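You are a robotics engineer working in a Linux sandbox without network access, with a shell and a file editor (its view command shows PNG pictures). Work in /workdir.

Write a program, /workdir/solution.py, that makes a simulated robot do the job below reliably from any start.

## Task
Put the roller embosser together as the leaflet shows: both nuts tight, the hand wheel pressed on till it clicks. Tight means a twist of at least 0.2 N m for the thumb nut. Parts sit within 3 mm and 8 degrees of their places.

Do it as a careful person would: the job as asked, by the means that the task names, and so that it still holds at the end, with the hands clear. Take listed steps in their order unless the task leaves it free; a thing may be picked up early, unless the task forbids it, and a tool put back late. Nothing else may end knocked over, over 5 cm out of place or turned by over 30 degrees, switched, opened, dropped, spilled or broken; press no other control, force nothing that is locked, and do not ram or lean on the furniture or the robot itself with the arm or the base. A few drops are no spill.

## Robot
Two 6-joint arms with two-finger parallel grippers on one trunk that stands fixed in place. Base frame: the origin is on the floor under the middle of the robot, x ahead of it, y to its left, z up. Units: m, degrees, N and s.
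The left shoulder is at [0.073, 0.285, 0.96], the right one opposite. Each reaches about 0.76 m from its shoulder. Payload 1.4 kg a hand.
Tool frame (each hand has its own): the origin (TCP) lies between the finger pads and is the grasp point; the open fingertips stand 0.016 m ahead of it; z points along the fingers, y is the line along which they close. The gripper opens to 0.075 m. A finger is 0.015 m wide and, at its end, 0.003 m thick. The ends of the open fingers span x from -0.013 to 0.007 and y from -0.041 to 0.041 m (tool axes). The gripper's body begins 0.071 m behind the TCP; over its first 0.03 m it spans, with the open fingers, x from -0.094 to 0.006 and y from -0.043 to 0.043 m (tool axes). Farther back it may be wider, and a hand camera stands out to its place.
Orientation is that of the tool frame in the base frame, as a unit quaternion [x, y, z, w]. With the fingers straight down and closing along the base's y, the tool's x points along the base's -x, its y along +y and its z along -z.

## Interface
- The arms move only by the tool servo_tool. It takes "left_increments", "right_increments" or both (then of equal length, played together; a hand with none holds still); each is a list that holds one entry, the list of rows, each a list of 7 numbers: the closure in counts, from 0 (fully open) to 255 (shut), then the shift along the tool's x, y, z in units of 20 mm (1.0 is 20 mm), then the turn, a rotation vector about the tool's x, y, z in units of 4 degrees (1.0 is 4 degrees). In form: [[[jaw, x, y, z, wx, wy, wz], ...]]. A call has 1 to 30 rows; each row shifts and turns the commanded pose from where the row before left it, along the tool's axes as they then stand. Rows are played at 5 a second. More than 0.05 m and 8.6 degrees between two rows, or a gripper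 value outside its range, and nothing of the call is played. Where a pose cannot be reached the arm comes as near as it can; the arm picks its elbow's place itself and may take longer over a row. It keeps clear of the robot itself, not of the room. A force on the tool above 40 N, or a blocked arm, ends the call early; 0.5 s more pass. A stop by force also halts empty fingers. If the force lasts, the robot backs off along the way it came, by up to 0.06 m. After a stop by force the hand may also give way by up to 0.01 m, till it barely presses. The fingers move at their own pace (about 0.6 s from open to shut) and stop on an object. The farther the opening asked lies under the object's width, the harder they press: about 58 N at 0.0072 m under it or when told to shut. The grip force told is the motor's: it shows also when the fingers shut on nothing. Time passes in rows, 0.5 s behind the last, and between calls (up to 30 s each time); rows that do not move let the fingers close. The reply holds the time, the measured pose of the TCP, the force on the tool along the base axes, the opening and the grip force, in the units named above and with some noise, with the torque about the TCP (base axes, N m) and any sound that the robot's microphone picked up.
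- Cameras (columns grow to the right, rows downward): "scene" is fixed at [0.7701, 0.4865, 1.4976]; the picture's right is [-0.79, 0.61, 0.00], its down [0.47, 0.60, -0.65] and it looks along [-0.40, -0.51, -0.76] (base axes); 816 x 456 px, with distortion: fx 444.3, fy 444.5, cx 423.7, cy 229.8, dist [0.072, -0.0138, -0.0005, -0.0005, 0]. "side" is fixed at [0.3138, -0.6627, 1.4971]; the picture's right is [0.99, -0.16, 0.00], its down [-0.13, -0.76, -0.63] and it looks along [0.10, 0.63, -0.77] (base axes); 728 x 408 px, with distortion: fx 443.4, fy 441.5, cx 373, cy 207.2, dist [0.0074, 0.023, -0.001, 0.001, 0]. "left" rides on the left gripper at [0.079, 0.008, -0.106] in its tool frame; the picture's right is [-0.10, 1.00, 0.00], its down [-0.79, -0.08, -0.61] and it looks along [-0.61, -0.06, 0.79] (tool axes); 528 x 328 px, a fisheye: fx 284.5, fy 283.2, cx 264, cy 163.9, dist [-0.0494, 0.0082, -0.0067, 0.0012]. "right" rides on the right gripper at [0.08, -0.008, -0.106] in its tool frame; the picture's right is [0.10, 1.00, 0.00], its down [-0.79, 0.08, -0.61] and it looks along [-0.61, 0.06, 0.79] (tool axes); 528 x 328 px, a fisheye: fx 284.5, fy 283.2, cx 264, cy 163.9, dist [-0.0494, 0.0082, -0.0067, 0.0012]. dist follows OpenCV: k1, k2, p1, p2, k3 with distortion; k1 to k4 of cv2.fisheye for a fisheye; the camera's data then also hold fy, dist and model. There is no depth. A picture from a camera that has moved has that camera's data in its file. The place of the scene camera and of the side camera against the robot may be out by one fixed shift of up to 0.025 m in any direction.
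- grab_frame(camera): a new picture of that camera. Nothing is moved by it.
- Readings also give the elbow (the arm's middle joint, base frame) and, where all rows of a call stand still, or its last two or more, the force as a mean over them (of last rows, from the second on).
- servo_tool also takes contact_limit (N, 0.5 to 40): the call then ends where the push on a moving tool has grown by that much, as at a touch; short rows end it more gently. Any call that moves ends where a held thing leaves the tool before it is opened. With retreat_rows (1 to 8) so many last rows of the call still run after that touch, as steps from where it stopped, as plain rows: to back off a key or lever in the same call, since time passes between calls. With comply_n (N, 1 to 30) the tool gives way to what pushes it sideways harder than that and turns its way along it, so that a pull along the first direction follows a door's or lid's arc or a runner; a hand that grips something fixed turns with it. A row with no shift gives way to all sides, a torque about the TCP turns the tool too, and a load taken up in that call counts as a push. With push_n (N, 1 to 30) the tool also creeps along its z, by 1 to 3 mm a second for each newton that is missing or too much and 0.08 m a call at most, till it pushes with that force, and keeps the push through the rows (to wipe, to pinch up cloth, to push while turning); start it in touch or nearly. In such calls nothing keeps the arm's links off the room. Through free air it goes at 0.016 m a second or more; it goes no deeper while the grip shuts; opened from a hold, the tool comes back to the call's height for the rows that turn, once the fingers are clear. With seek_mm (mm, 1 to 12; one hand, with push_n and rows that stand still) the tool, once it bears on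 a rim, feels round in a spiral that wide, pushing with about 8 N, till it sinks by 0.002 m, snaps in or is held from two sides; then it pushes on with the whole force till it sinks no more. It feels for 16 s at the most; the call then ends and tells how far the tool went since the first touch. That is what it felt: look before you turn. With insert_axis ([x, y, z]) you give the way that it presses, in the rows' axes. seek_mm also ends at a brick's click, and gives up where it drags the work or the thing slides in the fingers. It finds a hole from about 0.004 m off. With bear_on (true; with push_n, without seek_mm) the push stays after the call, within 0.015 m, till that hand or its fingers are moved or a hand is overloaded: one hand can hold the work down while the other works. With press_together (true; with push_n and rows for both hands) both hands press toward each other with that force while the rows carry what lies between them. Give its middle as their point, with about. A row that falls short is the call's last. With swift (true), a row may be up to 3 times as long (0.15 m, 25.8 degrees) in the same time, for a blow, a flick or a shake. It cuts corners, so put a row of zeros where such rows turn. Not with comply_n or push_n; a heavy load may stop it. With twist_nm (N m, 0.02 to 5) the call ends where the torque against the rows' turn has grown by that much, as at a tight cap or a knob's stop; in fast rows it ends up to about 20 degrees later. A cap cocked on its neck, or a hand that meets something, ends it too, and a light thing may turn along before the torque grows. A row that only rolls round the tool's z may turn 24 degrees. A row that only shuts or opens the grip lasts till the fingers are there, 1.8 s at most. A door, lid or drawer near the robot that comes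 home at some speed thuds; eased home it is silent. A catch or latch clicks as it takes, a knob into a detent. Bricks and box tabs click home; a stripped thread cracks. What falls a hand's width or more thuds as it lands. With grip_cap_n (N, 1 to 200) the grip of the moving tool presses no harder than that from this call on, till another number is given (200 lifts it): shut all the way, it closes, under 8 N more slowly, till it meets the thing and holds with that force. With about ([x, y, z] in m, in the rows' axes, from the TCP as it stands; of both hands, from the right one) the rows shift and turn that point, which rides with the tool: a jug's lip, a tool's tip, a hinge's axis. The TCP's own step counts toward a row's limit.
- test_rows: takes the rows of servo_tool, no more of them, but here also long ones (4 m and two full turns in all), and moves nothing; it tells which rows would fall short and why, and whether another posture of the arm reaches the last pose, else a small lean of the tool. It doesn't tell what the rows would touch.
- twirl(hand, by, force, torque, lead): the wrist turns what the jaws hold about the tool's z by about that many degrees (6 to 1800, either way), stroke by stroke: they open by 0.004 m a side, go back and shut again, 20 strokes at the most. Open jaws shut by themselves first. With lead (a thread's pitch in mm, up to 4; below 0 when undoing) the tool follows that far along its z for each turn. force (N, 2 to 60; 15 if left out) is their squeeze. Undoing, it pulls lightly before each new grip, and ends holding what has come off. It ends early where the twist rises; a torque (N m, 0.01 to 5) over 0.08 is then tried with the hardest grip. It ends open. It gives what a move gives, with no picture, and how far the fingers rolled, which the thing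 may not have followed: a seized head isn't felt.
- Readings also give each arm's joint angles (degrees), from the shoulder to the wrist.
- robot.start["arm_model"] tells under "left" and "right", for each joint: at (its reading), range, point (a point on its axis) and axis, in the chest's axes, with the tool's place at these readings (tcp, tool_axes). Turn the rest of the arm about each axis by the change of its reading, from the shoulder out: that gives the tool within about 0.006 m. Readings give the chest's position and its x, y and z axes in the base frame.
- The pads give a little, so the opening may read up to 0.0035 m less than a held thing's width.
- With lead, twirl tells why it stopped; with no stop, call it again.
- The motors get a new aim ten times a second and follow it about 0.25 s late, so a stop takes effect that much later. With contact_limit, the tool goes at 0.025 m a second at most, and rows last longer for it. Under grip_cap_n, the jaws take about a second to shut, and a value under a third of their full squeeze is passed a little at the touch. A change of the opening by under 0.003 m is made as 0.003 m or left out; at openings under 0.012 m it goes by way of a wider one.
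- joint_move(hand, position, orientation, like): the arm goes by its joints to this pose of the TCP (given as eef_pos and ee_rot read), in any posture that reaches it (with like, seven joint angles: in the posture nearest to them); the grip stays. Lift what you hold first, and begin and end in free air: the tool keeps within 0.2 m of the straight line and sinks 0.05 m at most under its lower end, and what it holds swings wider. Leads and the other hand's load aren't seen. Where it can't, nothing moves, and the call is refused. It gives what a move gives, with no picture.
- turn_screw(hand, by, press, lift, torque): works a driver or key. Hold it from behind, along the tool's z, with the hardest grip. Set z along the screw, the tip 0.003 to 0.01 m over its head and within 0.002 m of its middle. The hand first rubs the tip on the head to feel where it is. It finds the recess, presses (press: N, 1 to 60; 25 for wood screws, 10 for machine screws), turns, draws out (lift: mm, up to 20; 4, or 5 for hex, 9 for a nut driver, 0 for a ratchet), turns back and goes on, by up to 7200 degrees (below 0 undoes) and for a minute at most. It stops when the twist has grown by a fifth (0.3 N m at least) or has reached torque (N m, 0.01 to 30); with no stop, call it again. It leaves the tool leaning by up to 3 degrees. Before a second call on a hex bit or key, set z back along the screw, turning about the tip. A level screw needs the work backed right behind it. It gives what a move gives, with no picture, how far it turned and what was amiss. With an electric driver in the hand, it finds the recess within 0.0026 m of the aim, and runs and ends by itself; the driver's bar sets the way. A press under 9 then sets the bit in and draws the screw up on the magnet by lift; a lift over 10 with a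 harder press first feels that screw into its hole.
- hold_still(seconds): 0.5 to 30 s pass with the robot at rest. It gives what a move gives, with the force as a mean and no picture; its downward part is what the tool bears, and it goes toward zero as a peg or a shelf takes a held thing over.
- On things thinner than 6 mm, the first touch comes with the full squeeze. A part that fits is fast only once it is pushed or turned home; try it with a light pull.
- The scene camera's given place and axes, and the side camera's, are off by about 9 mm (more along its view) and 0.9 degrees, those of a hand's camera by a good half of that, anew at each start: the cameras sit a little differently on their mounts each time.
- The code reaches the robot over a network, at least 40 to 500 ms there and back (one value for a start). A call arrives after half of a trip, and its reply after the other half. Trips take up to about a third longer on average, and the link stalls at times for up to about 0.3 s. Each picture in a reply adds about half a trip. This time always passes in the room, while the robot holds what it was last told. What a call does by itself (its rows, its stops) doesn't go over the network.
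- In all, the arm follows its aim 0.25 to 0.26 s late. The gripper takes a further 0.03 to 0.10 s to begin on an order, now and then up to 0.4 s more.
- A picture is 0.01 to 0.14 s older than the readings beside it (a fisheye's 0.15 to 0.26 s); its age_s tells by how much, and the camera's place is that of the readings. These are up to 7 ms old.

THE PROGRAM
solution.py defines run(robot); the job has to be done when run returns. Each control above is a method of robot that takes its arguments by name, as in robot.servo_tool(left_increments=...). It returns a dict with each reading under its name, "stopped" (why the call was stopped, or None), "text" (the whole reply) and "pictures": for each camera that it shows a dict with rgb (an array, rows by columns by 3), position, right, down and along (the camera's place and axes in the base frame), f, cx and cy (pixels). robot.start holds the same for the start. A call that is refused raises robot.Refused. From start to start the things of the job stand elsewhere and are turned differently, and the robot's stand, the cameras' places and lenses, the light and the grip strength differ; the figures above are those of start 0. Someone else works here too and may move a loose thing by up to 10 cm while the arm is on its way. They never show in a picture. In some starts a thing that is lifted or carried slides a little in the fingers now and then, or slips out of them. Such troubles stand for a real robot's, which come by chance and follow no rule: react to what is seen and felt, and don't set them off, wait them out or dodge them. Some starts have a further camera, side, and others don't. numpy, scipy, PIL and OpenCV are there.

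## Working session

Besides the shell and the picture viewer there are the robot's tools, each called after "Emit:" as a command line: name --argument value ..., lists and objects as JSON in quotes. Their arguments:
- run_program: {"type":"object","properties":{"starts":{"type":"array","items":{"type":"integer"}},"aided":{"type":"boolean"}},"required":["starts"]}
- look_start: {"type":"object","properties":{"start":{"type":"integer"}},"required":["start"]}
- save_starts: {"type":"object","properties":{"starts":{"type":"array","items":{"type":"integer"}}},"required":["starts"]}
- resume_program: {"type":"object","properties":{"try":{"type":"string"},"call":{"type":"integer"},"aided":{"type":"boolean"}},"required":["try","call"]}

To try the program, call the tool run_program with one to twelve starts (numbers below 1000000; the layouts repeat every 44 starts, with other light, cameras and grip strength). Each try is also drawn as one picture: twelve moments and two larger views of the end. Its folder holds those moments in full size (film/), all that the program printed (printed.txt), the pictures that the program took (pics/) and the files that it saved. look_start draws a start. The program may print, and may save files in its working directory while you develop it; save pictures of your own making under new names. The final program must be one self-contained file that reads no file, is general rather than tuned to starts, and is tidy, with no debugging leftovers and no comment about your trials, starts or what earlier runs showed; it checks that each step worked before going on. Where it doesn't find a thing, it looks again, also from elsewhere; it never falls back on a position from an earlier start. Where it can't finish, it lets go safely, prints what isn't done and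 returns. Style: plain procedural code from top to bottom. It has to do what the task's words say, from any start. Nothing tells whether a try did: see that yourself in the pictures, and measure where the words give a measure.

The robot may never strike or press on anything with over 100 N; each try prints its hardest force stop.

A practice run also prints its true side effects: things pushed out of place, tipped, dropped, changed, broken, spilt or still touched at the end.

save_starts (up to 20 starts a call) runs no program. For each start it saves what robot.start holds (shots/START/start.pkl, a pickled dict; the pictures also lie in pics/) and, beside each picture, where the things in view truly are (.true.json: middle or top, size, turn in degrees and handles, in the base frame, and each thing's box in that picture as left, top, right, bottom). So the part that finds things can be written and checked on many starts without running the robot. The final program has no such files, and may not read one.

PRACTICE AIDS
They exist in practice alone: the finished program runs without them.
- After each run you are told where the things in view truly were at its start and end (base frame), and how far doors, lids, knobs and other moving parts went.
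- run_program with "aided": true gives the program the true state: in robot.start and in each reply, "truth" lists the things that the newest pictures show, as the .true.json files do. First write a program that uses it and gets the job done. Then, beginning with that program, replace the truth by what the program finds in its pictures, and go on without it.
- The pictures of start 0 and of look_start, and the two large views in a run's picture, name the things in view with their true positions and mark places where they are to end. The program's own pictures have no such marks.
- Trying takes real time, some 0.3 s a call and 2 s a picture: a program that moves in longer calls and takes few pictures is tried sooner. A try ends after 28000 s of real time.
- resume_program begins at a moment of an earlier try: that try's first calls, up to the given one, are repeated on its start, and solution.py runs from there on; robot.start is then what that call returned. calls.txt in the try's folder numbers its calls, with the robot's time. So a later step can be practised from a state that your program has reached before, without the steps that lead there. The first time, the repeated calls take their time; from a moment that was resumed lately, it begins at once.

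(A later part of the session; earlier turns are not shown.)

```bash
cd /workdir; cat src/a_geom.py src/b_track.py src/c_arm.py src/d_parts.py
```

```text
import cv2
import numpy as np
from scipy.optimize import least_squares
from scipy.spatial import ConvexHull
from scipy.spatial.transform import Rotation

MM = 0.001
BEVEL = 0.8 * MM
X, Y, Z = np.eye(3)


# ---------------------------------------------------------------- poses (4 x 4 matrices)

def pose(rotation=None, position=(0, 0, 0)):
    result = np.eye(4)
    if rotation is not None:
        result[:3, :3] = rotation
    result[:3, 3] = position
    return result


def shift(x=0.0, y=0.0, z=0.0):
    return pose(None, (x, y, z))


def spin(rotation_vector):
    return cv2.Rodrigues(np.asarray(rotation_vector, float))[0]


def turn(axis, degrees):
    return pose(spin(np.asarray(axis) * np.radians(degrees)))


def spin_of(rotation):
    return Rotation.from_matrix(rotation[:3, :3]).as_rotvec()


def inverse(a):
    return pose(a[:3, :3].T, -a[:3, :3].T @ a[:3, 3])


def apply(a, points):
    return np.asarray(points) @ a[:3, :3].T + a[:3, 3]


def unit(vectors):
    return vectors / np.maximum(np.linalg.norm(vectors, axis=-1, keepdims=True), 1e-12)


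def nudged(a, step, pivot=None):
    """Pose a, shifted by step[:3] and turned by step[3:] about the pivot (its own origin by default)."""
    pivot = a[:3, 3] if pivot is None else pivot
    rotation = spin(step[3:6])
    return pose(rotation @ a[:3, :3], pivot + rotation @ (a[:3, 3] - pivot) + step[:3])


def gap(a, b, pivot=None):
    """The step that takes pose a to pose b, as nudged takes it."""
    pivot = a[:3, 3] if pivot is None else pivot
    change = b @ inverse(a)
    return np.r_[apply(change, pivot) - pivot, spin_of(change)]


def apart(a, b):
    """Distance (m) and angle (degrees) between two poses."""
    step = gap(a, b)
    return np.linalg.norm(step[:3]), np.degrees(np.linalg.norm(step[3:]))


def angle_between(u, v):
    return np.degrees(np.arccos(np.clip(unit(u) @ unit(v), -1, 1)))


def heading(vector):
    return np.degrees(np.arctan2(vector[1], vector[0]))


def skew(v):
    return np.array([[0, -v[2], v[1]], [v[2], 0, -v[0]], [-v[1], v[0], 0.0]])


# ---------------------------------------------------------------- shapes made of boxes and rods

def hull_planes(corners):
    return np.unique(ConvexHull(corners).equations.round(7), axis=0)


def distance_to(pieces, points):
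    """How far (at least) each point is from the nearest of the convex pieces; below 0 inside one."""
    return np.min([(points @ planes[:, :3].T + planes[:, 3]).max(-1) for planes in pieces], axis=0)


def blocked(pieces, points, eye, margin=-0.12 * MM, spared=0.0):
    """Which points have a convex piece, grown by the margin, between them and the eye and not just next to them."""
    found = np.zeros(len(points), bool)
    least = spared / np.linalg.norm(points - eye, axis=1)
    for planes in pieces:
        start = planes[:, :3] @ points.T + (planes[:, 3:] - margin)
        slope = (planes[:, :3] @ eye + planes[:, 3] - margin)[:, None] - start
        slope[np.abs(slope) < 1e-12] = 1e-12
        where = -start / slope
        found |= np.maximum(np.where(slope < 0, where, 0).max(0), least) < np.where(slope > 0, where, 1).min(0)
    return found


def circle(axis, centre, radius, count):
    """Points on a circle round a coordinate axis, and their tangents."""
    u, v = np.eye(3)[(axis + 1) % 3], np.eye(3)[(axis + 2) % 3]
    angles = (np.arange(count)[:, None] + 0.5) * 2 * np.pi / count
    return centre + radius * (np.cos(angles) * u + np.sin(angles) * v), np.cos(angles) * v - np.sin(angles) * u


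def spaced(low, high, step):
    count = max(1, int(round((high - low) / step)))
    return low + (np.arange(count) + 0.5) * (high - low) / count


def make_shape(boxes=(), rods=(), holes=(), step=1.0):
    """Boxes (x0, x1, y0, y1, z0, z1), rods (axis, start, length, radius), holes (axis, centre, radius), in mm."""
    boxes = [np.sort(np.reshape(box, (3, 2)) * MM, axis=1) for box in boxes]
    rods = [(axis, np.array(start) * MM, length * MM, radius * MM) for axis, start, length, radius in rods]
    step *= MM
    corners = [np.stack(np.meshgrid(*box), -1).reshape(-1, 3) for box in boxes]
    corners += [np.vstack([circle(axis, start + end * np.eye(3)[axis], radius, 16 + int(radius / MM))[0] for end in (0, length)])
                for axis, start, length, radius in rods]
    pieces = [hull_planes(c) for c in corners]
    points, tangents, asides, skin, normals = [], [], [], [], []
    for box in boxes:
        for axis in range(3):
            u, v = (axis + 1) % 3, (axis + 2) % 3
            for a in box[u]:
                for b in box[v]:
                    line = np.zeros((len(spaced(*box[axis], step)), 3))
                    line[:, axis], line[:, u], line[:, v] = spaced(*box[axis], step), a, b
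                    points.append(line)
                    tangents.append(np.eye(3)[[axis] * len(line)])
                    asides.append(np.eye(3)[[u] * len(line)])
            for side, outward in zip(box[axis], (-1, 1)):
                grid = np.stack(np.meshgrid(spaced(*box[u], 2 * step), spaced(*box[v], 2 * step)), -1).reshape(-1, 2)
                face = np.full((len(grid), 3), side)
                face[:, [u, v]] = grid
                skin.append(face)
                normals.append(outward * np.eye(3)[[axis] * len(face)])
    for axis, start, length, radius in rods:
        along = np.eye(3)[axis]
        for end, outward in ((0, -1), (length, 1)):
            ring, tangent = circle(axis, start + end * along, radius, max(12, int(6.3 * radius / step)))
            points.append(ring)
            tangents.append(tangent)
            asides.append(np.tile(along, (len(ring), 1)))
            for share in (0.5, 0.8):
                skin.append(circle(axis, start + end * along, share * radius, max(6, int(2 * radius / step)))[0])
                normals.append(np.tile(outward * along, (len(skin[-1]), 1)))
        for place in spaced(0, length, 2 * step):
            ring, tangent = circle(axis, start + place * along, radius, max(8, int(3 * radius / step)))
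            skin.append(ring)
            normals.append(np.cross(tangent, along))
    points, tangents, asides = np.vstack(points), np.vstack(tangents), np.vstack(asides)
    across = np.cross(tangents, asides)
    quarters = np.array([a * asides + b * across for a in (-1, 1) for b in (-1, 1)])
    filled = np.array([distance_to(pieces, points + 0.25 * MM * quarter) < 0 for quarter in quarters])
    outward = -(quarters * filled[:, :, None]).sum(0) * (filled.sum(0) == 1)[:, None]
    points, tangents, outward = [values[filled.sum(0) % 2 == 1] for values in (points, tangents, outward)]
    for axis, centre, radius in holes:
        ring, tangent = circle(axis, np.array(centre) * MM, radius * MM, 20)
        points, tangents, outward = np.vstack([points, ring]), np.vstack([tangents, tangent]), np.vstack([outward, 0 * ring])
    skin, normals = np.vstack(skin), np.vstack(normals)
    bare = distance_to(pieces, skin + 0.3 * MM * normals) > 0
    return {"pieces": pieces, "points": points, "tangents": tangents, "outward": outward, "rods": rods, "step": step,
            "corners": np.vstack(corners), "radius": np.linalg.norm(np.vstack(corners), axis=1).max(), "skin": skin[bare], "normals": normals[bare]}


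def outline(shape, eye):
    """Points and tangents on those edges of a shape that are seen from the eye (all in the shape's frame)."""
    points, tangents = [shape["points"]], [shape["tangents"]]
    for axis, start, length, radius in shape["rods"]:
        along = np.eye(3)[axis]
        toward = (eye - start) * (1 - along)
        sine = min(radius / max(np.linalg.norm(toward), 1e-9), 1.0)
        for side in (-1, 1):
            offset = radius * (sine * unit(toward) + side * np.sqrt(1 - sine ** 2) * np.cross(along, unit(toward)))
            points.append(start + offset + spaced(0, length, shape["step"])[:, None] * along)
            tangents.append(np.tile(along, (len(points[-1]), 1)))
    points, tangents = np.vstack(points), np.vstack(tangents)
    seen = ~blocked(shape["pieces"], points, eye)
    sideways = unit(np.cross(shape["tangents"], eye - shape["points"]))
    reach = (sideways * shape["outward"]).sum(1, keepdims=True)
    points[:len(reach)] -= BEVEL * sideways * np.sign(reach) * np.maximum(np.abs(reach) - 1, 0.29 * np.abs(reach))
    return points[seen], tangents[seen]


# ---------------------------------------------------------------- pictures

def project(lens, points, with_slope=False):
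    """Pixels of points given in the frame of a fisheye camera, and optionally d(pixel) / d(point)."""
    x, y, z = points[:, 0], points[:, 1], points[:, 2]
    radius = np.maximum(np.hypot(x, y), 1e-9)
    angle = np.minimum(np.arctan2(radius, z), 1.35)
    k = lens["dist"]
    a2 = angle ** 2
    scale = angle * (1 + a2 * (k[0] + a2 * (k[1] + a2 * (k[2] + a2 * k[3])))) / radius
    focal = np.array([lens["f"], lens["fy"]])
    pixels = points[:, :2] * scale[:, None] * focal + [lens["cx"], lens["cy"]]
    if not with_slope:
        return pixels
    growth = (1 + a2 * (3 * k[0] + a2 * (5 * k[1] + a2 * (7 * k[2] + a2 * 9 * k[3])))) / (radius ** 2 + z ** 2)
    outward = points[:, :2] / radius[:, None]
    slope = np.zeros((len(points), 2, 3))
    slope[:, :, :2] = scale[:, None, None] * np.eye(2) + (growth * z - scale)[:, None, None] * outward[:, :, None] * outward[:, None, :]
    slope[:, :, 2] = -(growth * radius)[:, None] * outward
    return pixels, slope * focal[:, None]


def sight_lines(lens, pixels):
    """Unit directions, in the camera's frame, of the given pixels."""
    flat = (np.reshape(pixels, (-1, 2)) - [lens["cx"], lens["cy"]]) / [lens["f"], lens["fy"]]
    bent = np.maximum(np.linalg.norm(flat, axis=1), 1e-9)
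    angles = np.linspace(0, 1.35, 300)
    table = angles * np.polyval(np.r_[lens["dist"][3::-1], 1], angles ** 2)
    angle = np.interp(bent, table, angles)
    return np.c_[flat * (np.sin(angle) / bent)[:, None], np.cos(angle)]


def sample(image, pixels):
    """The image's values at an array of (column, row) places."""
    flat = np.reshape(pixels, (-1, 2)).astype(np.float32)
    padded = np.resize(flat, ((len(flat) // 1024 + 1) * 1024, 2)).reshape(-1, 1024, 2)
    values = cv2.remap(image, padded, None, cv2.INTER_LINEAR, borderMode=cv2.BORDER_REPLICATE)
    return values.reshape((-1,) + image.shape[2:])[:len(flat)].reshape(pixels.shape[:-1] + image.shape[2:])


def in_picture(view, pixels, border=3):
    rows, columns = view["rgb"].shape[:2]
    return (pixels > border).all(-1) & (pixels < [columns - 1 - border, rows - 1 - border]).all(-1)


def edge_images(rgb):
    """A picture's colour gradients, and the gain that brings their grain to the size 1."""
    light = rgb.astype(np.float32) / 255
    smooth = cv2.GaussianBlur(light ** 1.35, (0, 0), 0.7)
    gradients = np.dstack([cv2.Scharr(smooth, -1, 1, 0), cv2.Scharr(smooth, -1, 0, 1)])
    gain = (cv2.GaussianBlur(light.max(2), (0, 0), 1.5) + 0.05) ** -0.85
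    grain = max(np.median((np.linalg.norm(gradients, axis=2) * gain)[light.max(2) >= min(0.15, light.max())]), 0.2)
    return {"gradients": (gradients * 2000).astype(np.int16), "gain": gain / grain / 2000, "lines": None}


def given_pose(picture):
    axes = np.array([picture["right"], picture["down"], picture["along"]]).T
    return pose(Rotation.from_matrix(axes).as_matrix(), picture["position"])


def line_field(view, blur):
    """For each pixel, the doubled direction of the edge there, as long as the edge is clear (0 to 1)."""
    if view["lines"] is None:
        scaled = view["gradients"] * view["gain"][:, :, None]
        dx, dy = scaled[:, :, :3], scaled[:, :, 3:]
        xx, yy, xy = (dx * dx).sum(2), (dy * dy).sum(2), (dx * dy).sum(2)
        view["lines"] = np.dstack([xx - yy, 2 * xy]) / (xx + yy + 12)[:, :, None]
    return cv2.GaussianBlur(view["lines"], (0, 0), blur)


def drawn_edges(view, in_camera, points, tangents, step):
    """Edge points as a view shows them: places in the camera's frame, pixels, normals and lengths in pixels."""
    points, tangents = apply(in_camera, points), tangents @ in_camera[:3, :3].T
    pixels, slope = project(view["lens"], points, True)
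    along = np.einsum("nij,nj->ni", slope, tangents)
    length = np.linalg.norm(along, axis=1)
    keep = in_picture(view, pixels) & (length * np.linalg.norm(points, axis=1) > 0.15 * view["lens"]["f"]) & (points[:, 2] > 0.01)
    normals = unit(along[keep][:, ::-1] * [1, -1])
    return {"points": points[keep], "pixels": pixels[keep], "normals": normals, "length": np.minimum(length[keep] * step, 4.0),
            "drift": slope[keep], "slope": np.einsum("ni,nij->nj", normals, slope[keep])}


def match_edges(view, edges, reach):
    """For each edge point, how far along its normal the picture's edge lies (pixels), and how sure that is."""
    offsets = np.arange(-reach - 1, reach + 1.01, 0.5)
    normals = edges["normals"][:, None, :]
    places = edges["pixels"][:, None, :] + offsets[:, None] * normals
    aside = 0.6 * normals[..., ::-1] * [1, -1]
    gradients = sample(view["gradients"], places + aside) / np.float32(2) + sample(view["gradients"], places - aside) / np.float32(2)
    dx, dy = gradients[..., :3], gradients[..., 3:]
    nx, ny = normals[..., :1].astype(np.float32), normals[..., 1:].astype(np.float32)
    across, along = np.linalg.norm(dx * nx + dy * ny, axis=2), np.linalg.norm(dx * ny - dy * nx, axis=2)
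    left, middle, right = across[:, :-2], across[:, 1:-1], across[:, 2:]
    strength = middle * sample(view["gain"], places[:, 1:-1])
    peak = (middle >= left) & (middle > right) & (middle > 1.8 * along[:, 1:-1]) & (strength > 1.3)
    sure = peak * strength ** 2 / (strength ** 2 + 16)
    best = np.argmax(sure * np.exp(-0.5 * (offsets[1:-1] / (0.6 * reach)) ** 2), axis=1)
    pick = np.arange(len(best)), best
    bend = np.minimum(left[pick] - 2 * middle[pick] + right[pick], -1e-6)
    return offsets[1:-1][best] + np.clip(0.25 * (left[pick] - right[pick]) / bend, -0.3, 0.3), sure[pick]


# ---------------------------------------------------------------- the arms' kinematics

DOWN = np.diag([-1.0, 1.0, -1.0])
SHOULDER_OUT, UPPER_ARM, WRIST = 0.020, 0.264, 0.074
FOREARM, FOREARM_KINK = np.hypot(0.245, 0.060), np.arctan2(0.060, 0.245)
HAND = np.array([0.044, 0.0, 0.1663])
# Joints: swing, shoulder, elbow, wrist pitch, wrist yaw, roll.
JOINT_LOW = np.radians([-110, -40, 36, -84, -80, -114])
JOINT_HIGH = np.radians([110, 110, 168, 84, 80, 114])
# An arm's error: offsets of the six joints, sag of shoulder, elbow and wrist, shift and tilt of its base.
USUAL_ERROR = np.r_[np.zeros(6), np.radians([0.5, 0, 1.2]), np.zeros(3), np.radians([0, -0.8])]
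ERROR_SPREAD = np.r_[np.radians([0.6, 0.7, 0.8, 3.5, 2, 3, 0.5, 1.2, 0.8]), 0.03, 0.01, 0.01, np.radians([0.3, 0.5])]


def tool_at(arm, joints):
    """Tool poses for joint angles (one set or an array of sets)."""
    swing, shoulder, elbow, pitch, yaw, roll = np.moveaxis(np.asarray(joints, float), -1, 0)
    fore, link = shoulder + elbow - FOREARM_KINK, shoulder + elbow + pitch
    out = SHOULDER_OUT + UPPER_ARM * np.sin(shoulder) + FOREARM * np.sin(fore) + WRIST * np.sin(link)
    up = UPPER_ARM * np.cos(shoulder) + FOREARM * np.cos(fore) + WRIST * np.cos(link)
    rotation = (Rotation.from_euler("ZYX", np.stack([swing, link - np.pi, yaw], -1))
                * Rotation.from_rotvec(-roll[..., None] * Z)).as_matrix() @ DOWN
    tools = np.zeros(np.shape(swing) + (4, 4))
    tools[..., :3, :3], tools[..., 3, 3] = rotation, 1
    tools[..., :3, 3] = arm["shoulder"] + np.stack([out * np.cos(swing), out * np.sin(swing), up], -1) + rotation @ HAND
    return tools


def joints_at(arm, tools):
    """Joint angles for tool poses; for a pose beyond the reach the elbow's angle goes on falling."""
    rotation = tools[..., :3, :3] @ DOWN
    x, y, up = np.moveaxis(tools[..., :3, 3] - tools[..., :3, :3] @ HAND - arm["shoulder"], -1, 0)
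    swing = np.arctan2(y, x)
    cosine, sine = np.cos(swing)[..., None], np.sin(swing)[..., None]
    ahead = cosine * rotation[..., 0, :] + sine * rotation[..., 1, :]
    aside = cosine * rotation[..., 1, :] - sine * rotation[..., 0, :]
    link = np.pi + np.arctan2(ahead[..., 2], rotation[..., 2, 2])
    out, up = np.hypot(x, y) - SHOULDER_OUT - WRIST * np.sin(link), up - WRIST * np.cos(link)
    stretch = (out ** 2 + up ** 2 - UPPER_ARM ** 2 - FOREARM ** 2) / (2 * UPPER_ARM * FOREARM)
    bend = np.arccos(np.clip(stretch, -1, 1))
    shoulder = np.arctan2(out, up) - np.arctan2(FOREARM * np.sin(bend), UPPER_ARM + FOREARM * np.cos(bend))
    elbow = bend + FOREARM_KINK
    return np.stack([swing, shoulder, elbow - 3 * np.maximum(stretch - 1, 0), link - shoulder - elbow,
                     -np.arcsin(np.clip(aside[..., 2], -1, 1)), -np.arctan2(aside[..., 0], aside[..., 1])], -1)


def joint_errors(error, joints):
    """What the readings of the joints miss: a fixed offset each, and sag under the arm's weight."""
    upper, fore, link = np.moveaxis(np.sin(np.cumsum(joints[..., 1:4], -1) - [0, FOREARM_KINK, 0]), -1, 0)
    sag = np.stack([upper + 0.6 * fore + 0.4 * link - 0.9, fore + 0.6 * link - 0.9, link - 0.3], -1) * error[6:9]
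    return error[:6] + sag @ np.eye(6)[1:4]


def base_error(arm, error):
    return nudged(np.eye(4), np.r_[error[9:14], 0], arm["shoulder"])


def true_tool(arm, read, error=None):
    """Where the tool is when it reads so."""
    error = arm["error"] if error is None else error
    joints = joints_at(arm, read)
    return base_error(arm, error) @ tool_at(arm, joints + joint_errors(error, joints))


def read_joints(arm, tools):
    """The joint readings at which the tool truly has these poses."""
    joints = joints_at(arm, inverse(base_error(arm, arm["error"])) @ tools)
    return joints - joint_errors(arm["error"], joints - arm["error"][:6])


def joint_room(arm, tools):
    """How far (degrees) the joint nearest to its end is from it, both as read and in truth."""
    both = np.stack([read_joints(arm, tools), joints_at(arm, tools)])
    return np.degrees(np.minimum(both - JOINT_LOW, JOINT_HIGH - both).min((0, -1)))


def tip_error(arm, error):
    read = tool_at(arm, np.radians([-120 * arm["shoulder"][1] / 3, 25, 90, 60, 0, 0]))
    return (true_tool(arm, read, error) - read)[:3, 3]


def usual_error(arm, wrist_offsets=(0, 0, 0)):
    error = USUAL_ERROR + np.r_[0, 0, 0, wrist_offsets, np.zeros(8)]
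    error[9:12] = -tip_error(arm, error)
    return error


def first_error_weights(arm):
    """The errors are small, and they nearly cancel at the fingertips in the middle of the work space."""
    slopes = np.transpose([tip_error(arm, step) for step in np.eye(14) * 1e-4]) * 1e4
    return np.diag(ERROR_SPREAD ** -2.0) + slopes.T @ slopes / (4 * MM) ** 2


# ---------------------------------------------------------------- the parts of the kit and the gripper (mm)

AXIS_Y, SLOT_X, STUD_Y, SILL, POST_TOP, STUD_TOP, PIN_TOP = 17.5, 80.0, 21.0, 24.0, 95.0, 111.0, 102.0
FEED_X, FEED_Y, FEED_TOP, FEED_PIN_TOP = 58.0, -34.5, 46.0, 54.0
ROLLERS, COLLAR = ("rubber", "flower"), 7 * MM
MAT_HALF, MAT_RIM, MAT_THICKNESS = np.array([150.0, 380.0]), 6.0, 9.0


def frame_shape():
    """The origin is under the middle of the base; x runs toward the hand wheel, y away from the feed plate."""
    boxes, rods = [(-94, 94, -62.5, 62.5, 0, 11)], []
    for s in (-1, 1):
        boxes.append((s * 74, s * 86, AXIS_Y - 11.5, AXIS_Y + 11.5, 11, SILL))
        boxes.append((s * 52.25, s * 63.75, FEED_Y - 11, FEED_Y + 11, 11, FEED_TOP))
        rods.append((2, (s * FEED_X, FEED_Y, FEED_TOP), FEED_PIN_TOP - FEED_TOP, 2))
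        for t in (-1, 1):
            boxes.append((s * 74, s * 86, AXIS_Y + t * 11.5, AXIS_Y + t * 30, 11, POST_TOP))
            top, radius = (STUD_TOP, 2.8) if s == t else (PIN_TOP, 2.4)
            rods.append((2, (s * SLOT_X, AXIS_Y + t * STUD_Y, POST_TOP), top - POST_TOP, radius))
    return make_shape(boxes, rods, step=2)


def slider_shape(height, upper_groove, lower_groove):
    boxes = [(-9.5, 9.5, -5.5, 5.5, lower_groove - height / 2, height / 2 - upper_groove)]
    for t in (-1, 1):
        boxes.append((-9.5, 9.5, t * 5.5, t * 11, -height / 2, height / 2))
        boxes += [(s * 6.5, s * 9.5, t * 11, t * 16, -height / 2, height / 2) for s in (-1, 1)]
    return make_shape(boxes)


def roller_shape(with_stub):
    rods = [(0, (-92, 0, 0), 189 if with_stub else 184, 4.9), (0, (-49.5, 0, 0), 99, 15),
            (0, (-70, 0, 0), 4.5, 7), (0, (65.5, 0, 0), 4.5, 7)]
    return make_shape([], rods + [(0, (97, 0, 0), 14, 3.8)] * with_stub, step=1.5)


SHAPES = {
    "frame": frame_shape(),
    "half": slider_shape(14, 5, 0),
    "double": slider_shape(30, 5, 5),
    "pad": slider_shape(12, 0, 0),
    "rubber": roller_shape(True),
    "flower": roller_shape(False),
    "bridge": make_shape([(-68, 68, -12, 12, -3, 3), (68, 92, -30, 30, -3, 3), (-68, -92, -30, 30, -3, 3)], [],
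                         [(2, (s * SLOT_X, t * STUD_Y, z), 3.2) for s in (-1, 1) for t in (-1, 1) for z in (-3, 3)], 1.5),
    "feed": make_shape([(-66, 66, -22, 22, -5.5, -1.5), (47, 50, -22, 22, -1.5, 5.5), (-47, -50, -22, 22, -1.5, 5.5)], [],
                       [(2, (s * FEED_X, 0, z), 2.7) for s in (-1, 1) for z in (-5.5, -1.5)], 1.5),
    "nut": make_shape([], [(2, (0, 0, -5), 10, 13)], [(2, (0, 0, z), 2.8) for z in (-5, 5)]),
    "wheel": make_shape([], [(0, (-7, 0, 0), 14, 24)], [(0, (x, 0, 0), 4) for x in (-7, 7)]),
    "mat": make_shape([np.r_[np.outer(MAT_HALF - MAT_RIM, (-1, 1)).ravel(), -0.6, 0]], step=5),
    "ground": make_shape([(-900, 900, -900, 900, -99, -MAT_THICKNESS), np.r_[np.outer(MAT_HALF, (-1, 1)).ravel(), -99, 0]], step=300),
    "rests": make_shape([(50, 112, y - 5, y + 5, 0, 8) for y in (180, 320)] + [(84, 128, y - 5, y + 5, 0, 8) for y in (-320, -220)]
                        + [(x - 3, x + 3, 215, 285, 0, 5) for x in (-111, -77, -32, 2)]
                        + [(x - 3, x + 3, -205, -175, 0, 8) for x in (6, 46)], step=3),
    "stand": make_shape([(-100, 163, -450, 450, 835, 863)], step=12),
    "leaflet": make_shape([(0, 310, -380, 140, -100, 0)], step=15),
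}
LEAFLET_ON_MAT = shift(168 * MM, 0, -MAT_THICKNESS * MM) @ turn(Y, -63)
COUNTS = {"frame": 1, "bridge": 1, "rubber": 1, "flower": 1, "feed": 1, "wheel": 1, "pad": 2, "half": 4, "double": 2, "nut": 2}

# Cross sections of a finger: z, the x of its back edge, its thickness. Its front lies at x = 6.
FINGER = np.array([(16, -4.7, 2.6), (8, -13.2, 4.2), (-12, -29.8, 8.0), (-26, -45, 14.0), (-42, -94, 20.7), (-57, -94, 23)])
FINGER_CORNERS = [np.array([(x, y, z) for z, back, thickness in pair for x in (6, back) for y in (0, thickness)]) * MM
                  for pair in (FINGER[[0, 1, 2]], FINGER[[2, 3]], FINGER[[3, 4, 5]])]
FINGER_PIECES = [hull_planes(corners) for corners in FINGER_CORNERS]
GRIPPER_BODY = make_shape([(-96, 8, -48, 48, -100, -56), (-74, -14, -30, 30, -200, -100),
                           (-14, 70, -12, 12, -114, -100), (66, 98, -22, 22, -124, -92)], step=20)


def finger_ridges():
    """Points along the four long edges of a finger and across its tip."""
    z = np.r_[16:-12:-2, -12:-58:-3]
    back, thickness = [np.interp(-z, -FINGER[:, 0], FINGER[:, k]) for k in (1, 2)]
    ridges = [np.c_[x, y, z] for x in (np.full(len(z), 6), back) for y in (np.zeros(len(z)), thickness)]
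    return np.vstack(ridges + [[(x, y, 16) for x in (-2, 0.6, 3.3) for y in (0, 2.6)]]) * MM


FINGER_RIDGES = finger_ridges()


def gripper_shape(opening):
    """Convex pieces and edge points of the gripper in the tool's frame."""
    moved = [planes - np.outer(planes[:, 1], (0, 0, 0, opening / 2)) for planes in FINGER_PIECES]
    points = FINGER_RIDGES + opening / 2 * Y
    return {"pieces": moved + [planes * (1, -1, 1, 1) for planes in moved] + GRIPPER_BODY["pieces"],
            "points": np.vstack([points, points * (1, -1, 1), GRIPPER_BODY["points"], GRIPPER_BODY["corners"]])}


def finger_edges(opening):
    """Points and tangents on the outline that the fingers show to their own camera."""
    outer = np.array([(6, 0, 16), (6, 2.6, 16), (6, 8.0, -12), (6, 19.8, -40)])
    inner = np.array([(-4.7, 0, 16), (-13.2, 0, 8), (-26.5, 0.4, -8), (-36, 0.9, -20)])
    points, tangents = [], []
    for line in (outer, inner) if opening > 0.03 else (outer,):
        for a, b in zip(line[:-1], line[1:]):
            places = spaced(0, np.linalg.norm(b - a), 0.8)
            points.append((a + places[:, None] * unit(b - a)) * MM + opening / 2 * Y)
            tangents.append(np.tile(unit(b - a), (len(places), 1)))
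    points, tangents = np.vstack(points), np.vstack(tangents)
    return np.vstack([points, points * (1, -1, 1)]), np.vstack([tangents, tangents * (1, -1, 1)])
```

```bash
cd /workdir; cat src/e_fit.py src/h_robot.py
```

```text
# ---------------------------------------------------------------- fitting shapes to the views

def spread_of(metres, degrees, axes=np.eye(3)):
    """The covariance of a pose that is known so well along and about the given axes."""
    both = np.kron(np.eye(2), axes)
    return both @ np.diag(np.r_[np.ones(3) * metres, np.radians(np.ones(3) * degrees)] ** 2) @ both.T


def make_thing(kind, where, spread=None):
    return {"kind": kind, "shape": SHAPES[kind], "pose": where, "spread": spread, "seat": None, "unsure": False}


STAND = make_thing("stand", np.eye(4))


def make_view(arm, picture, opening):
    view = {"rgb": picture["rgb"], "lens": {key: picture[key] for key in ("f", "fy", "cx", "cy", "dist")}, "arm": arm,
            "opening": opening, "read": given_pose(picture) @ inverse(arm["given mount"]), **edge_images(picture["rgb"])}
    view["camera"] = expected_camera(view)
    return view


def expected_camera(view, step=np.zeros(14)):
    arm = view["arm"]
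    return true_tool(arm, view["read"], arm["error"] + step) @ arm["mount"]


def hidden(view, points, others):
    """Which points the gripper or one of the other things covers."""
    mount, eye = view["arm"]["mount"], view["camera"][:3, 3]
    in_tool = apply(mount @ inverse(view["camera"]), points)
    covered = blocked(gripper_shape(view["opening"])["pieces"][:7], in_tool, mount[:3, 3], 0.7 * MM, 1.2 * MM)
    lines = unit(points - eye)
    for other in list(others) + [STAND] * int(eye[0] < 0.17):
        near = (np.linalg.norm(np.cross(lines, other["pose"][:3, 3] - eye), axis=1) < other["shape"]["radius"] + MM) & ~covered
        if near.any() and other["kind"] != "mat":
            back = inverse(other["pose"])
            covered[near] = blocked(other["shape"]["pieces"], apply(back, points[near]), apply(back, eye), 0.4 * MM, 1.5 * MM)
    return covered


def visible_outline(view, thing, others):
    """The points and tangents, in the thing's frame, of the edges that the view can show."""
    where = inverse(view["camera"]) @ thing["pose"]
    points, tangents = outline(thing["shape"], inverse(where)[:3, 3])
    keep = in_picture(view, project(view["lens"], apply(where, points)), -20)
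    keep[keep] = ~hidden(view, apply(thing["pose"], points[keep]), [other for other in others if other is not thing])
    return points[keep], tangents[keep]


def edges_of(view, thing, points, tangents):
    return drawn_edges(view, inverse(view["camera"]) @ thing["pose"], points, tangents, thing["shape"]["step"])


def edge_terms(view, edges, reach):
    """How far each edge point has to move, its weight, and how well the picture already bears it out."""
    offsets, sure = match_edges(view, edges, reach)
    weights = 0.5 * sure * edges["length"] / (1 + (offsets / (0.3 * reach)) ** 2) ** 2
    return offsets, weights, sure * np.exp(-0.5 * (offsets / 0.8) ** 2)


def adjust(views, things, reaches, others=(), cameras=None, learn=()):
    """Moves the things, the cameras (if their spread is given) and the errors of the arms in learn till the edges fit.

    Each thing gets the spread of the fit, the length of its edges in view (pixels) and the share of them that is borne out."""
    first_camera, first_arm = 6 * len(things), 6 * (len(things) + len(views))
    priors = [(thing.get("expected", thing["pose"]), np.linalg.inv(thing["spread"])) for thing in things]
    errors, outlines = [arm["error"] for arm in learn], {}
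    for turn_number, reach in enumerate(reaches):
        size = first_arm + 14 * len(learn)
        matrix, pull = np.eye(size) * 1e-6, np.zeros(size)

        def add(columns, slopes, weights, wanted):
            weighted = slopes.T * weights if weights.ndim == 1 else slopes.T @ weights
            matrix[np.ix_(columns, columns)] += weighted @ slopes
            pull[columns] += weighted @ wanted

        for j, thing in enumerate(things):
            own = np.arange(6 * j, 6 * j + 6)
            add(own, np.eye(6), priors[j][1], gap(thing["pose"], priors[j][0]))
            lengths, borne = 1e-9, 0.0
            for i, view in enumerate(views):
                if turn_number % 3 == 0:
                    outlines[i, j] = visible_outline(view, thing, others)
                edges = edges_of(view, thing, *outlines[i, j])
                if len(edges["points"]) > 5:
                    offsets, weights, agrees = edge_terms(view, edges, reach)
                    lengths, borne = lengths + edges["length"].sum(), borne + agrees @ edges["length"]
                    eye = view["camera"]
                    slopes, points = edges["slope"] @ eye[:3, :3].T, apply(eye, edges["points"])
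                    slopes = np.c_[slopes, np.cross(points - thing["pose"][:3, 3], slopes), -slopes, -np.cross(points - eye[:3, 3], slopes)]
                    columns = own if cameras is None else np.r_[own, first_camera + 6 * i + np.arange(6)]
                    add(columns, slopes[:, :len(columns)], weights, offsets)
            thing["seen"], thing["support"] = lengths, borne / lengths
        for i, view in enumerate(() if cameras is None else views):
            expected, columns, slopes = expected_camera(view), first_camera + 6 * i + np.arange(6), np.eye(6)
            for k, arm in enumerate(learn):
                if arm is view["arm"]:
                    columns = np.r_[columns, first_arm + 14 * k + np.arange(14)]
                    slopes = np.c_[slopes, np.transpose([gap(expected, expected_camera(view, step)) for step in np.eye(14) * 1e-4]) * -1e4]
            add(columns, slopes, np.linalg.inv(cameras), gap(view["camera"], expected))
        for k, arm in enumerate(learn):
            add(first_arm + 14 * k + np.arange(14), np.eye(14), arm["error weights"], errors[k] - arm["error"])
        spreads = np.linalg.inv(matrix)
        step = spreads @ pull
        for j, thing in enumerate(things):
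            thing["pose"] = nudged(thing["pose"], step[6 * j:6 * j + 6])
            thing["fit spread"] = spreads[6 * j:6 * j + 6, 6 * j:6 * j + 6]
        for i, view in enumerate(views):
            view["camera"] = nudged(view["camera"], step[first_camera + 6 * i:][:6])
        for k, arm in enumerate(learn):
            own = slice(first_arm + 14 * k, first_arm + 14 * k + 14)
            arm["error"], arm["fit weights"] = arm["error"] + step[own], np.linalg.inv(spreads[own, own])


def agreement(field, pixels, normals):
    """How well a line field bears out edges at these pixels (-1 to 1)."""
    found = sample(field, pixels)
    return found[..., 0] * (normals[..., 0] ** 2 - normals[..., 1] ** 2) + found[..., 1] * 2 * normals[..., 0] * normals[..., 1]


def find_mount(arm, views):
    """Finds where the camera sits on its hand from the fingers' outline. Returns the share of it that fits."""
    def edges_in(view, mount):
        return drawn_edges(view, inverse(mount), *finger_edges(view["opening"]), 0.8 * MM)

    mount = arm["given mount"]
    moves = np.stack(np.meshgrid(*[np.arange(-14, 14.1, 1.5) * MM] * 3), -1).reshape(-1, 3)
    scores = -np.linalg.norm(moves, axis=1)
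    for view in views:
        edges = {key: values[::4] for key, values in edges_in(view, mount).items()}
        pixels = project(view["lens"], (edges["points"] - (moves @ mount[:3, :3])[:, None]).reshape(-1, 3))
        scores = scores + agreement(line_field(view, 1.5), pixels.reshape(len(moves), -1, 2), edges["normals"]).mean(1)
    mount = shift(*moves[np.argmax(scores)]) @ mount
    for reach in (5, 4, 3, 3, 2, 2):
        matrix = np.linalg.inv(spread_of(6 * MM, 0.4))
        pull, support = matrix @ gap(mount, arm["given mount"]), []
        for view in views:
            edges = edges_in(view, mount)
            offsets, weights, agrees = edge_terms(view, edges, reach)
            slopes = -np.c_[edges["slope"] @ mount[:3, :3].T, np.cross(edges["points"], edges["slope"]) @ mount[:3, :3].T]
            matrix, pull = matrix + slopes.T * weights @ slopes / len(views), pull + slopes.T @ (weights * offsets) / len(views)
            support.append(agrees.mean())
        mount = nudged(mount, np.linalg.solve(matrix, pull))
    arm["mount"] = mount
    return max(support)


def thinned(edges, count):
    """So many of the edge points, evenly spread along the edges."""
    total = np.cumsum(edges["length"])
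    chosen = np.searchsorted(total, spaced(0, total[-1], total[-1] / count))
    return {key: values[chosen] for key, values in edges.items()}


def search_step(shown, pivot, spread, count=700):
    """The small step of things that best brings their edges onto the lines of the views. Shown holds views with edges."""
    rng, root, groups = np.random.default_rng(0), np.linalg.cholesky(spread), []
    for view, edges in shown:
        if edges["length"].sum() > 40:
            edges = thinned(edges, 120)
            drift = edges["drift"] @ view["camera"][:3, :3].T
            drift = np.dstack([drift, np.cross((apply(view["camera"], edges["points"]) - pivot)[:, None], drift)])
            groups.append((line_field(view, 2.0), edges, (drift @ root).reshape(-1, 6)))
    tries = np.vstack([np.zeros(6), rng.normal(size=(2 * count, 6))])
    for shrink in (0.5, 0.3, 0.18, 0.1, 0):
        scores = -0.004 * (tries ** 2).sum(1)
        for field, edges, drift in groups:
            scores += agreement(field, edges["pixels"] + (tries @ drift.T).reshape(len(tries), -1, 2), edges["normals"]).mean(1) / len(groups)
        best = tries[np.argsort(-scores)[:15]]
        tries = np.vstack([best, best[rng.integers(15, size=count // 2)] + shrink * rng.normal(size=(count // 2, 6))])
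    return root @ best[0]


def search_camera(view, things, others, spread):
    """Roughly aligns a view's camera with things whose places are known. The spread is that of the tool."""
    pivot = (view["camera"] @ inverse(view["arm"]["mount"]))[:3, 3]
    parts = [edges_of(view, thing, *visible_outline(view, thing, others)) for thing in things]
    edges = {key: np.concatenate([part[key] for part in parts]) for key in parts[0]}
    view["camera"] = nudged(view["camera"], -search_step([(view, edges)], pivot, spread), pivot)


def search_thing(views, thing, others):
    """Roughly aligns a thing with the views, within its spread."""
    shown = [(view, edges_of(view, thing, *visible_outline(view, thing, others))) for view in views]
    thing["pose"] = nudged(thing["pose"], search_step(shown, thing["pose"][:3, 3], thing["spread"]))


# ---------------------------------------------------------------- moving the arms

def take_in(cell, reply):
    """Notes the readings of a reply. Returns whether the call ran to its end."""
    cell["reply"] = reply
    for arm in cell["arms"]:
        hand = arm["hand"]
        arm["read"] = pose(Rotation.from_quat(reply[hand + "_ee_rot"]).as_matrix(), reply[hand + "_eef_pos"])
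        arm["opening"] = reply[hand + "_grip_width"]
        if arm["held"]:
            arm["held"]["pose"] = tool_now(arm) @ arm["in hand"]
    return not reply.get("stopped")


def tool_now(arm):
    """Where the tool truly is: by the arm's error, and by what the newest picture showed beyond that."""
    return nudged(true_tool(arm, arm["read"]), arm["beyond"])


def reading_for(arm, tool):
    return tool_at(arm, read_joints(arm, nudged(tool, -arm["beyond"])))


def rows_through(arm, readings):
    steps = [inverse(a) @ b for a, b in zip([arm["aim"]] + readings, readings)]
    jaw = float(np.clip(255 * (1 - arm["asked"] / 0.075), 0, 255))
    return [[jaw] + (step[:3, 3] / 0.02).tolist() + (np.degrees(spin_of(step)) / 4).tolist() for step in steps]


def play(cell, paths, **options):
    """Commands arms through lists of poses, given as they are to read. Returns whether it ran to the end."""
    limits = (0.7, 25) if options.get("swift") else (0.24, 8.4)
    paths = [(arm, [step for a, b in zip([arm["aim"]] + readings, readings) for step in line(a, b, *limits)]) for arm, readings in paths]
    count = max(len(readings) for _, readings in paths)
    paths = [(arm, list(readings) + [readings[-1]] * (count - len(readings))) for arm, readings in paths]
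    for first in range(0, count, 30):
        rows = {arm["hand"] + "_increments": [rows_through(arm, readings[first:first + 30])] for arm, readings in paths}
        finished = take_in(cell, cell["robot"].servo_tool(**rows, **options))
        for arm, readings in paths:
            arm["aim"] = readings[first:first + 30][-1] if finished else arm["read"]
        if not finished:
            return False
    return True


def line(start, end, speed=0.1, degrees=6):
    """Poses a row apart on the straight way, at about that speed (m/s) and with at most so many degrees a row."""
    distance, angle = apart(start, end)
    count = int(max(distance / (0.2 * speed), angle / degrees)) + 1
    return [nudged(start, gap(start, end) * (k + 1) / count) for k in range(count)]


def move(cell, arm, tool, speed=0.1, rest=0, **options):
    readings = line(arm["aim"], reading_for(arm, tool), speed)
    return play(cell, [(arm, readings + readings[-1:] * rest)], **options)


def set_opening(cell, arm, opening, **options):
    arm["asked"] = opening
    return play(cell, [(arm, [arm["aim"]])], **options)


def take_view(cell, arm):
    reply = cell["robot"].grab_frame(camera=arm["hand"])
    return make_view(arm, reply["pictures"][arm["hand"]], arm["opening"])


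def make_cell(robot):
    """The robot with its arms, the parts of the kit as far as they are known, and the fixed surroundings."""
    arms = [{"hand": hand, "held": None, "beyond": np.zeros(6)} for hand in ("left", "right")]
    cell = {"robot": robot, "arms": arms, "things": [], "grasps": {}}
    take_in(cell, robot.start)
    for arm in arms:
        swing_axis = robot.start["arm_model"][arm["hand"]]["point"][0]
        arm["shoulder"] = np.array([swing_axis[0], swing_axis[1], 0]) + robot.start["chest position"][2] * Z
        arm["error"], arm["error weights"] = usual_error(arm), first_error_weights(arm)
        arm["given mount"] = arm["mount"] = inverse(arm["read"]) @ given_pose(robot.start["pictures"][arm["hand"]])
        arm["aim"], arm["asked"] = arm["read"], arm["opening"]
    cell["blank view"] = {"rgb": robot.start["pictures"]["left"]["rgb"], "lens": robot.start["pictures"]["left"]}
    return cell


def through_joints(arm, waypoints):
    """Poses a row apart while the joints go through these sets of readings, slowly at both ends."""
    waypoints = np.vstack([joints_at(arm, arm["aim"]), waypoints])
    places = np.linspace(0, len(waypoints) - 1, 4 * len(waypoints) + 5)
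    fine = np.transpose([np.interp(places, np.arange(len(waypoints)), joint) for joint in waypoints.T])
    tools = tool_at(arm, fine)
    rows = np.cumsum([0] + [max(distance / 0.044, angle / 7.6, 1e-6) for distance, angle in map(apart, tools[:-1], tools[1:])])
    paces = np.ones(int(rows[-1] + 2.2))
    paces[0] = paces[-1] = 0.4
    marks = np.cumsum(paces) / paces.sum() * rows[-1]
    return list(tool_at(arm, np.transpose([np.interp(marks, rows, joint) for joint in fine.T])))


def needed_lift(cell, arm, tool):
    """By how much the tool has to be raised for it, and what it holds, to pass safely over everything near it."""
    points = gripper_shape(arm["asked"])["points"][::3]
    if arm["held"]:
        points = np.vstack([points, apply(arm["in hand"], arm["held"]["shape"]["points"][::8])])
    points = apply(tool, points)
    on_mat = apply(inverse(cell["mat"]["pose"]), points)
    floor = np.full(len(points), 0.035 if cell["things"] else 0.125)
    before_leaflet = (on_mat[:, 1] > -0.40) & (on_mat[:, 1] < 0.17)
    floor = np.maximum(floor, before_leaflet * np.minimum(2 * (on_mat[:, 0] - 0.158), 0.28))
    floor = np.maximum(floor, (points[:, 0] < 0.172) * (0.88 - cell["mat"]["pose"][2, 3]))
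    for thing in cell["things"]:
        if thing is not arm["held"]:
            corners = thing["shape"]["corners"]
            local = apply(inverse(thing["pose"]), points * (1, 1, 0) + thing["pose"][2, 3] * Z)
            near = np.linalg.norm(local - np.clip(local, corners.min(0), corners.max(0)), axis=1) < 0.035
            floor = np.maximum(floor, near * (apply(thing["pose"], corners)[:, 2].max() - cell["mat"]["pose"][2, 3] + 0.014))
    return max((floor - on_mat[:, 2]).max(), 0.0)


def way_to(cell, arm, tool):
    """Poses a row apart: up as far as needed, over whatever lies between, and down to the tool pose."""
    start, end = joints_at(arm, tool_now(arm)), joints_at(arm, tool)
    tools = tool_at(arm, np.linspace(start, end, int(np.degrees(np.abs(end - start).max()) / 3.5) + 3))
    lifts = np.array([needed_lift(cell, arm, one) for one in tools])
    steps = np.abs(np.subtract.outer(np.arange(len(lifts)), np.arange(len(lifts))))
    lifts = (lifts - 0.012 * np.maximum(steps - 1, 0)).max(1)
    raised = [shift(z=lift) @ tools[0] for lift in np.arange(0.015, lifts[0], 0.015)]
    raised += [shift(z=lift) @ one for lift, one in zip(lifts, tools)]
    raised += [shift(z=lift) @ tool for lift in np.arange(0, lifts[-1] + 1e-6, 0.015)[::-1]]
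    return through_joints(arm, within_limits(arm, np.array(raised)))


def within_limits(arm, tools):
    """The joint readings for these poses; a pose beyond the wrist's range is tipped about the fingertips."""
    highest = JOINT_HIGH[3] - max(joint_errors(arm["error"], np.radians([0, 30, 70, 80, 0, 0]))[3], 0) + np.radians(1)
    for _ in range(6):
        joints = read_joints(arm, tools)
        tips = np.maximum(joints[:, 3] - highest, 0) + np.maximum(JOINT_LOW[2] - np.radians(2) - joints[:, 2], 0) / 2
        tools = np.array([nudged(one, np.r_[0, 0, 0, 0.6 * tip * np.sin(swing), -0.6 * tip * np.cos(swing), 0], apply(one, 0.016 * Z))
                          for one, tip, swing in zip(tools, np.minimum(tips, 0.3), joints[:, 0])])
    return np.clip(read_joints(arm, tools), JOINT_LOW - np.radians(3), JOINT_HIGH + np.radians(3))


def travel(cell, arm, tool, rest=1):
    """Takes the tool to a pose over whatever lies between. Returns whether it got there."""
    for _ in range(3):
        readings = way_to(cell, arm, tool)
        arm["beyond"] = np.zeros(6)
        finished = play(cell, [(arm, readings + readings[-1:] * rest)])
        distance, angle = apart(arm["aim"], arm["read"])
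        if finished and distance < 0.02 and angle < 6:
            return True
        arm["aim"] = arm["read"]
    return False


def park_joints(arm):
    return np.radians([20 * np.sign(arm["shoulder"][1]), 0, 95, 76, 0, 0])


def park(cell, arm):
    tool = true_tool(arm, tool_at(arm, park_joints(arm)))
    if apart(tool_now(arm), tool)[0] > 0.02:
        travel(cell, arm, tool, 0)


def other_arm(cell, arm):
    return cell["arms"][arm is cell["arms"][0]]


def viewpoint(cell, arm, spot, distance, aside=0, tilt=-10):
    """A tool pose from which the hand's camera sees the spot above the fingers, and what that pose costs."""
    ray = arm["mount"][:3, :3] @ unit(np.array([0, -0.3, 1]))
    headings, tilts = [grid.ravel() for grid in np.meshgrid(np.arange(-90, 91, 15), np.arange(-10, 51, 5))]
    rotations = Rotation.from_euler("ZY", np.c_[headings + heading(spot - arm["shoulder"]), -tilts], degrees=True).as_matrix() @ DOWN
    tools = np.array([pose(rotation, spot - rotation @ (arm["mount"][:3, 3] + distance * ray)) for rotation in rotations])
    costs = np.abs(tilts - tilt) + 0.4 * np.abs(headings - aside) + 30 * np.maximum(2 - joint_room(arm, tools), 0)
    costs += 3000 * np.maximum(0.16 - np.hypot(*(tools[:, :2, 3] - arm["shoulder"][:2]).T), 0)
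    eyes = tools[:, :3, :3] @ arm["mount"][:3, 3] + tools[:, :3, 3]
    costs += 60 * blocked(STAND["shape"]["pieces"], eyes, spot - 0.05 * X)
    best = np.argsort(costs)[:12]
    lifts = np.array([needed_lift(cell, arm, tools[k]) for k in best])
    choice = np.argmin(costs[best] + 500 * lifts)
    return shift(z=lifts[choice]) @ tools[best[choice]], costs[best[choice]]
```

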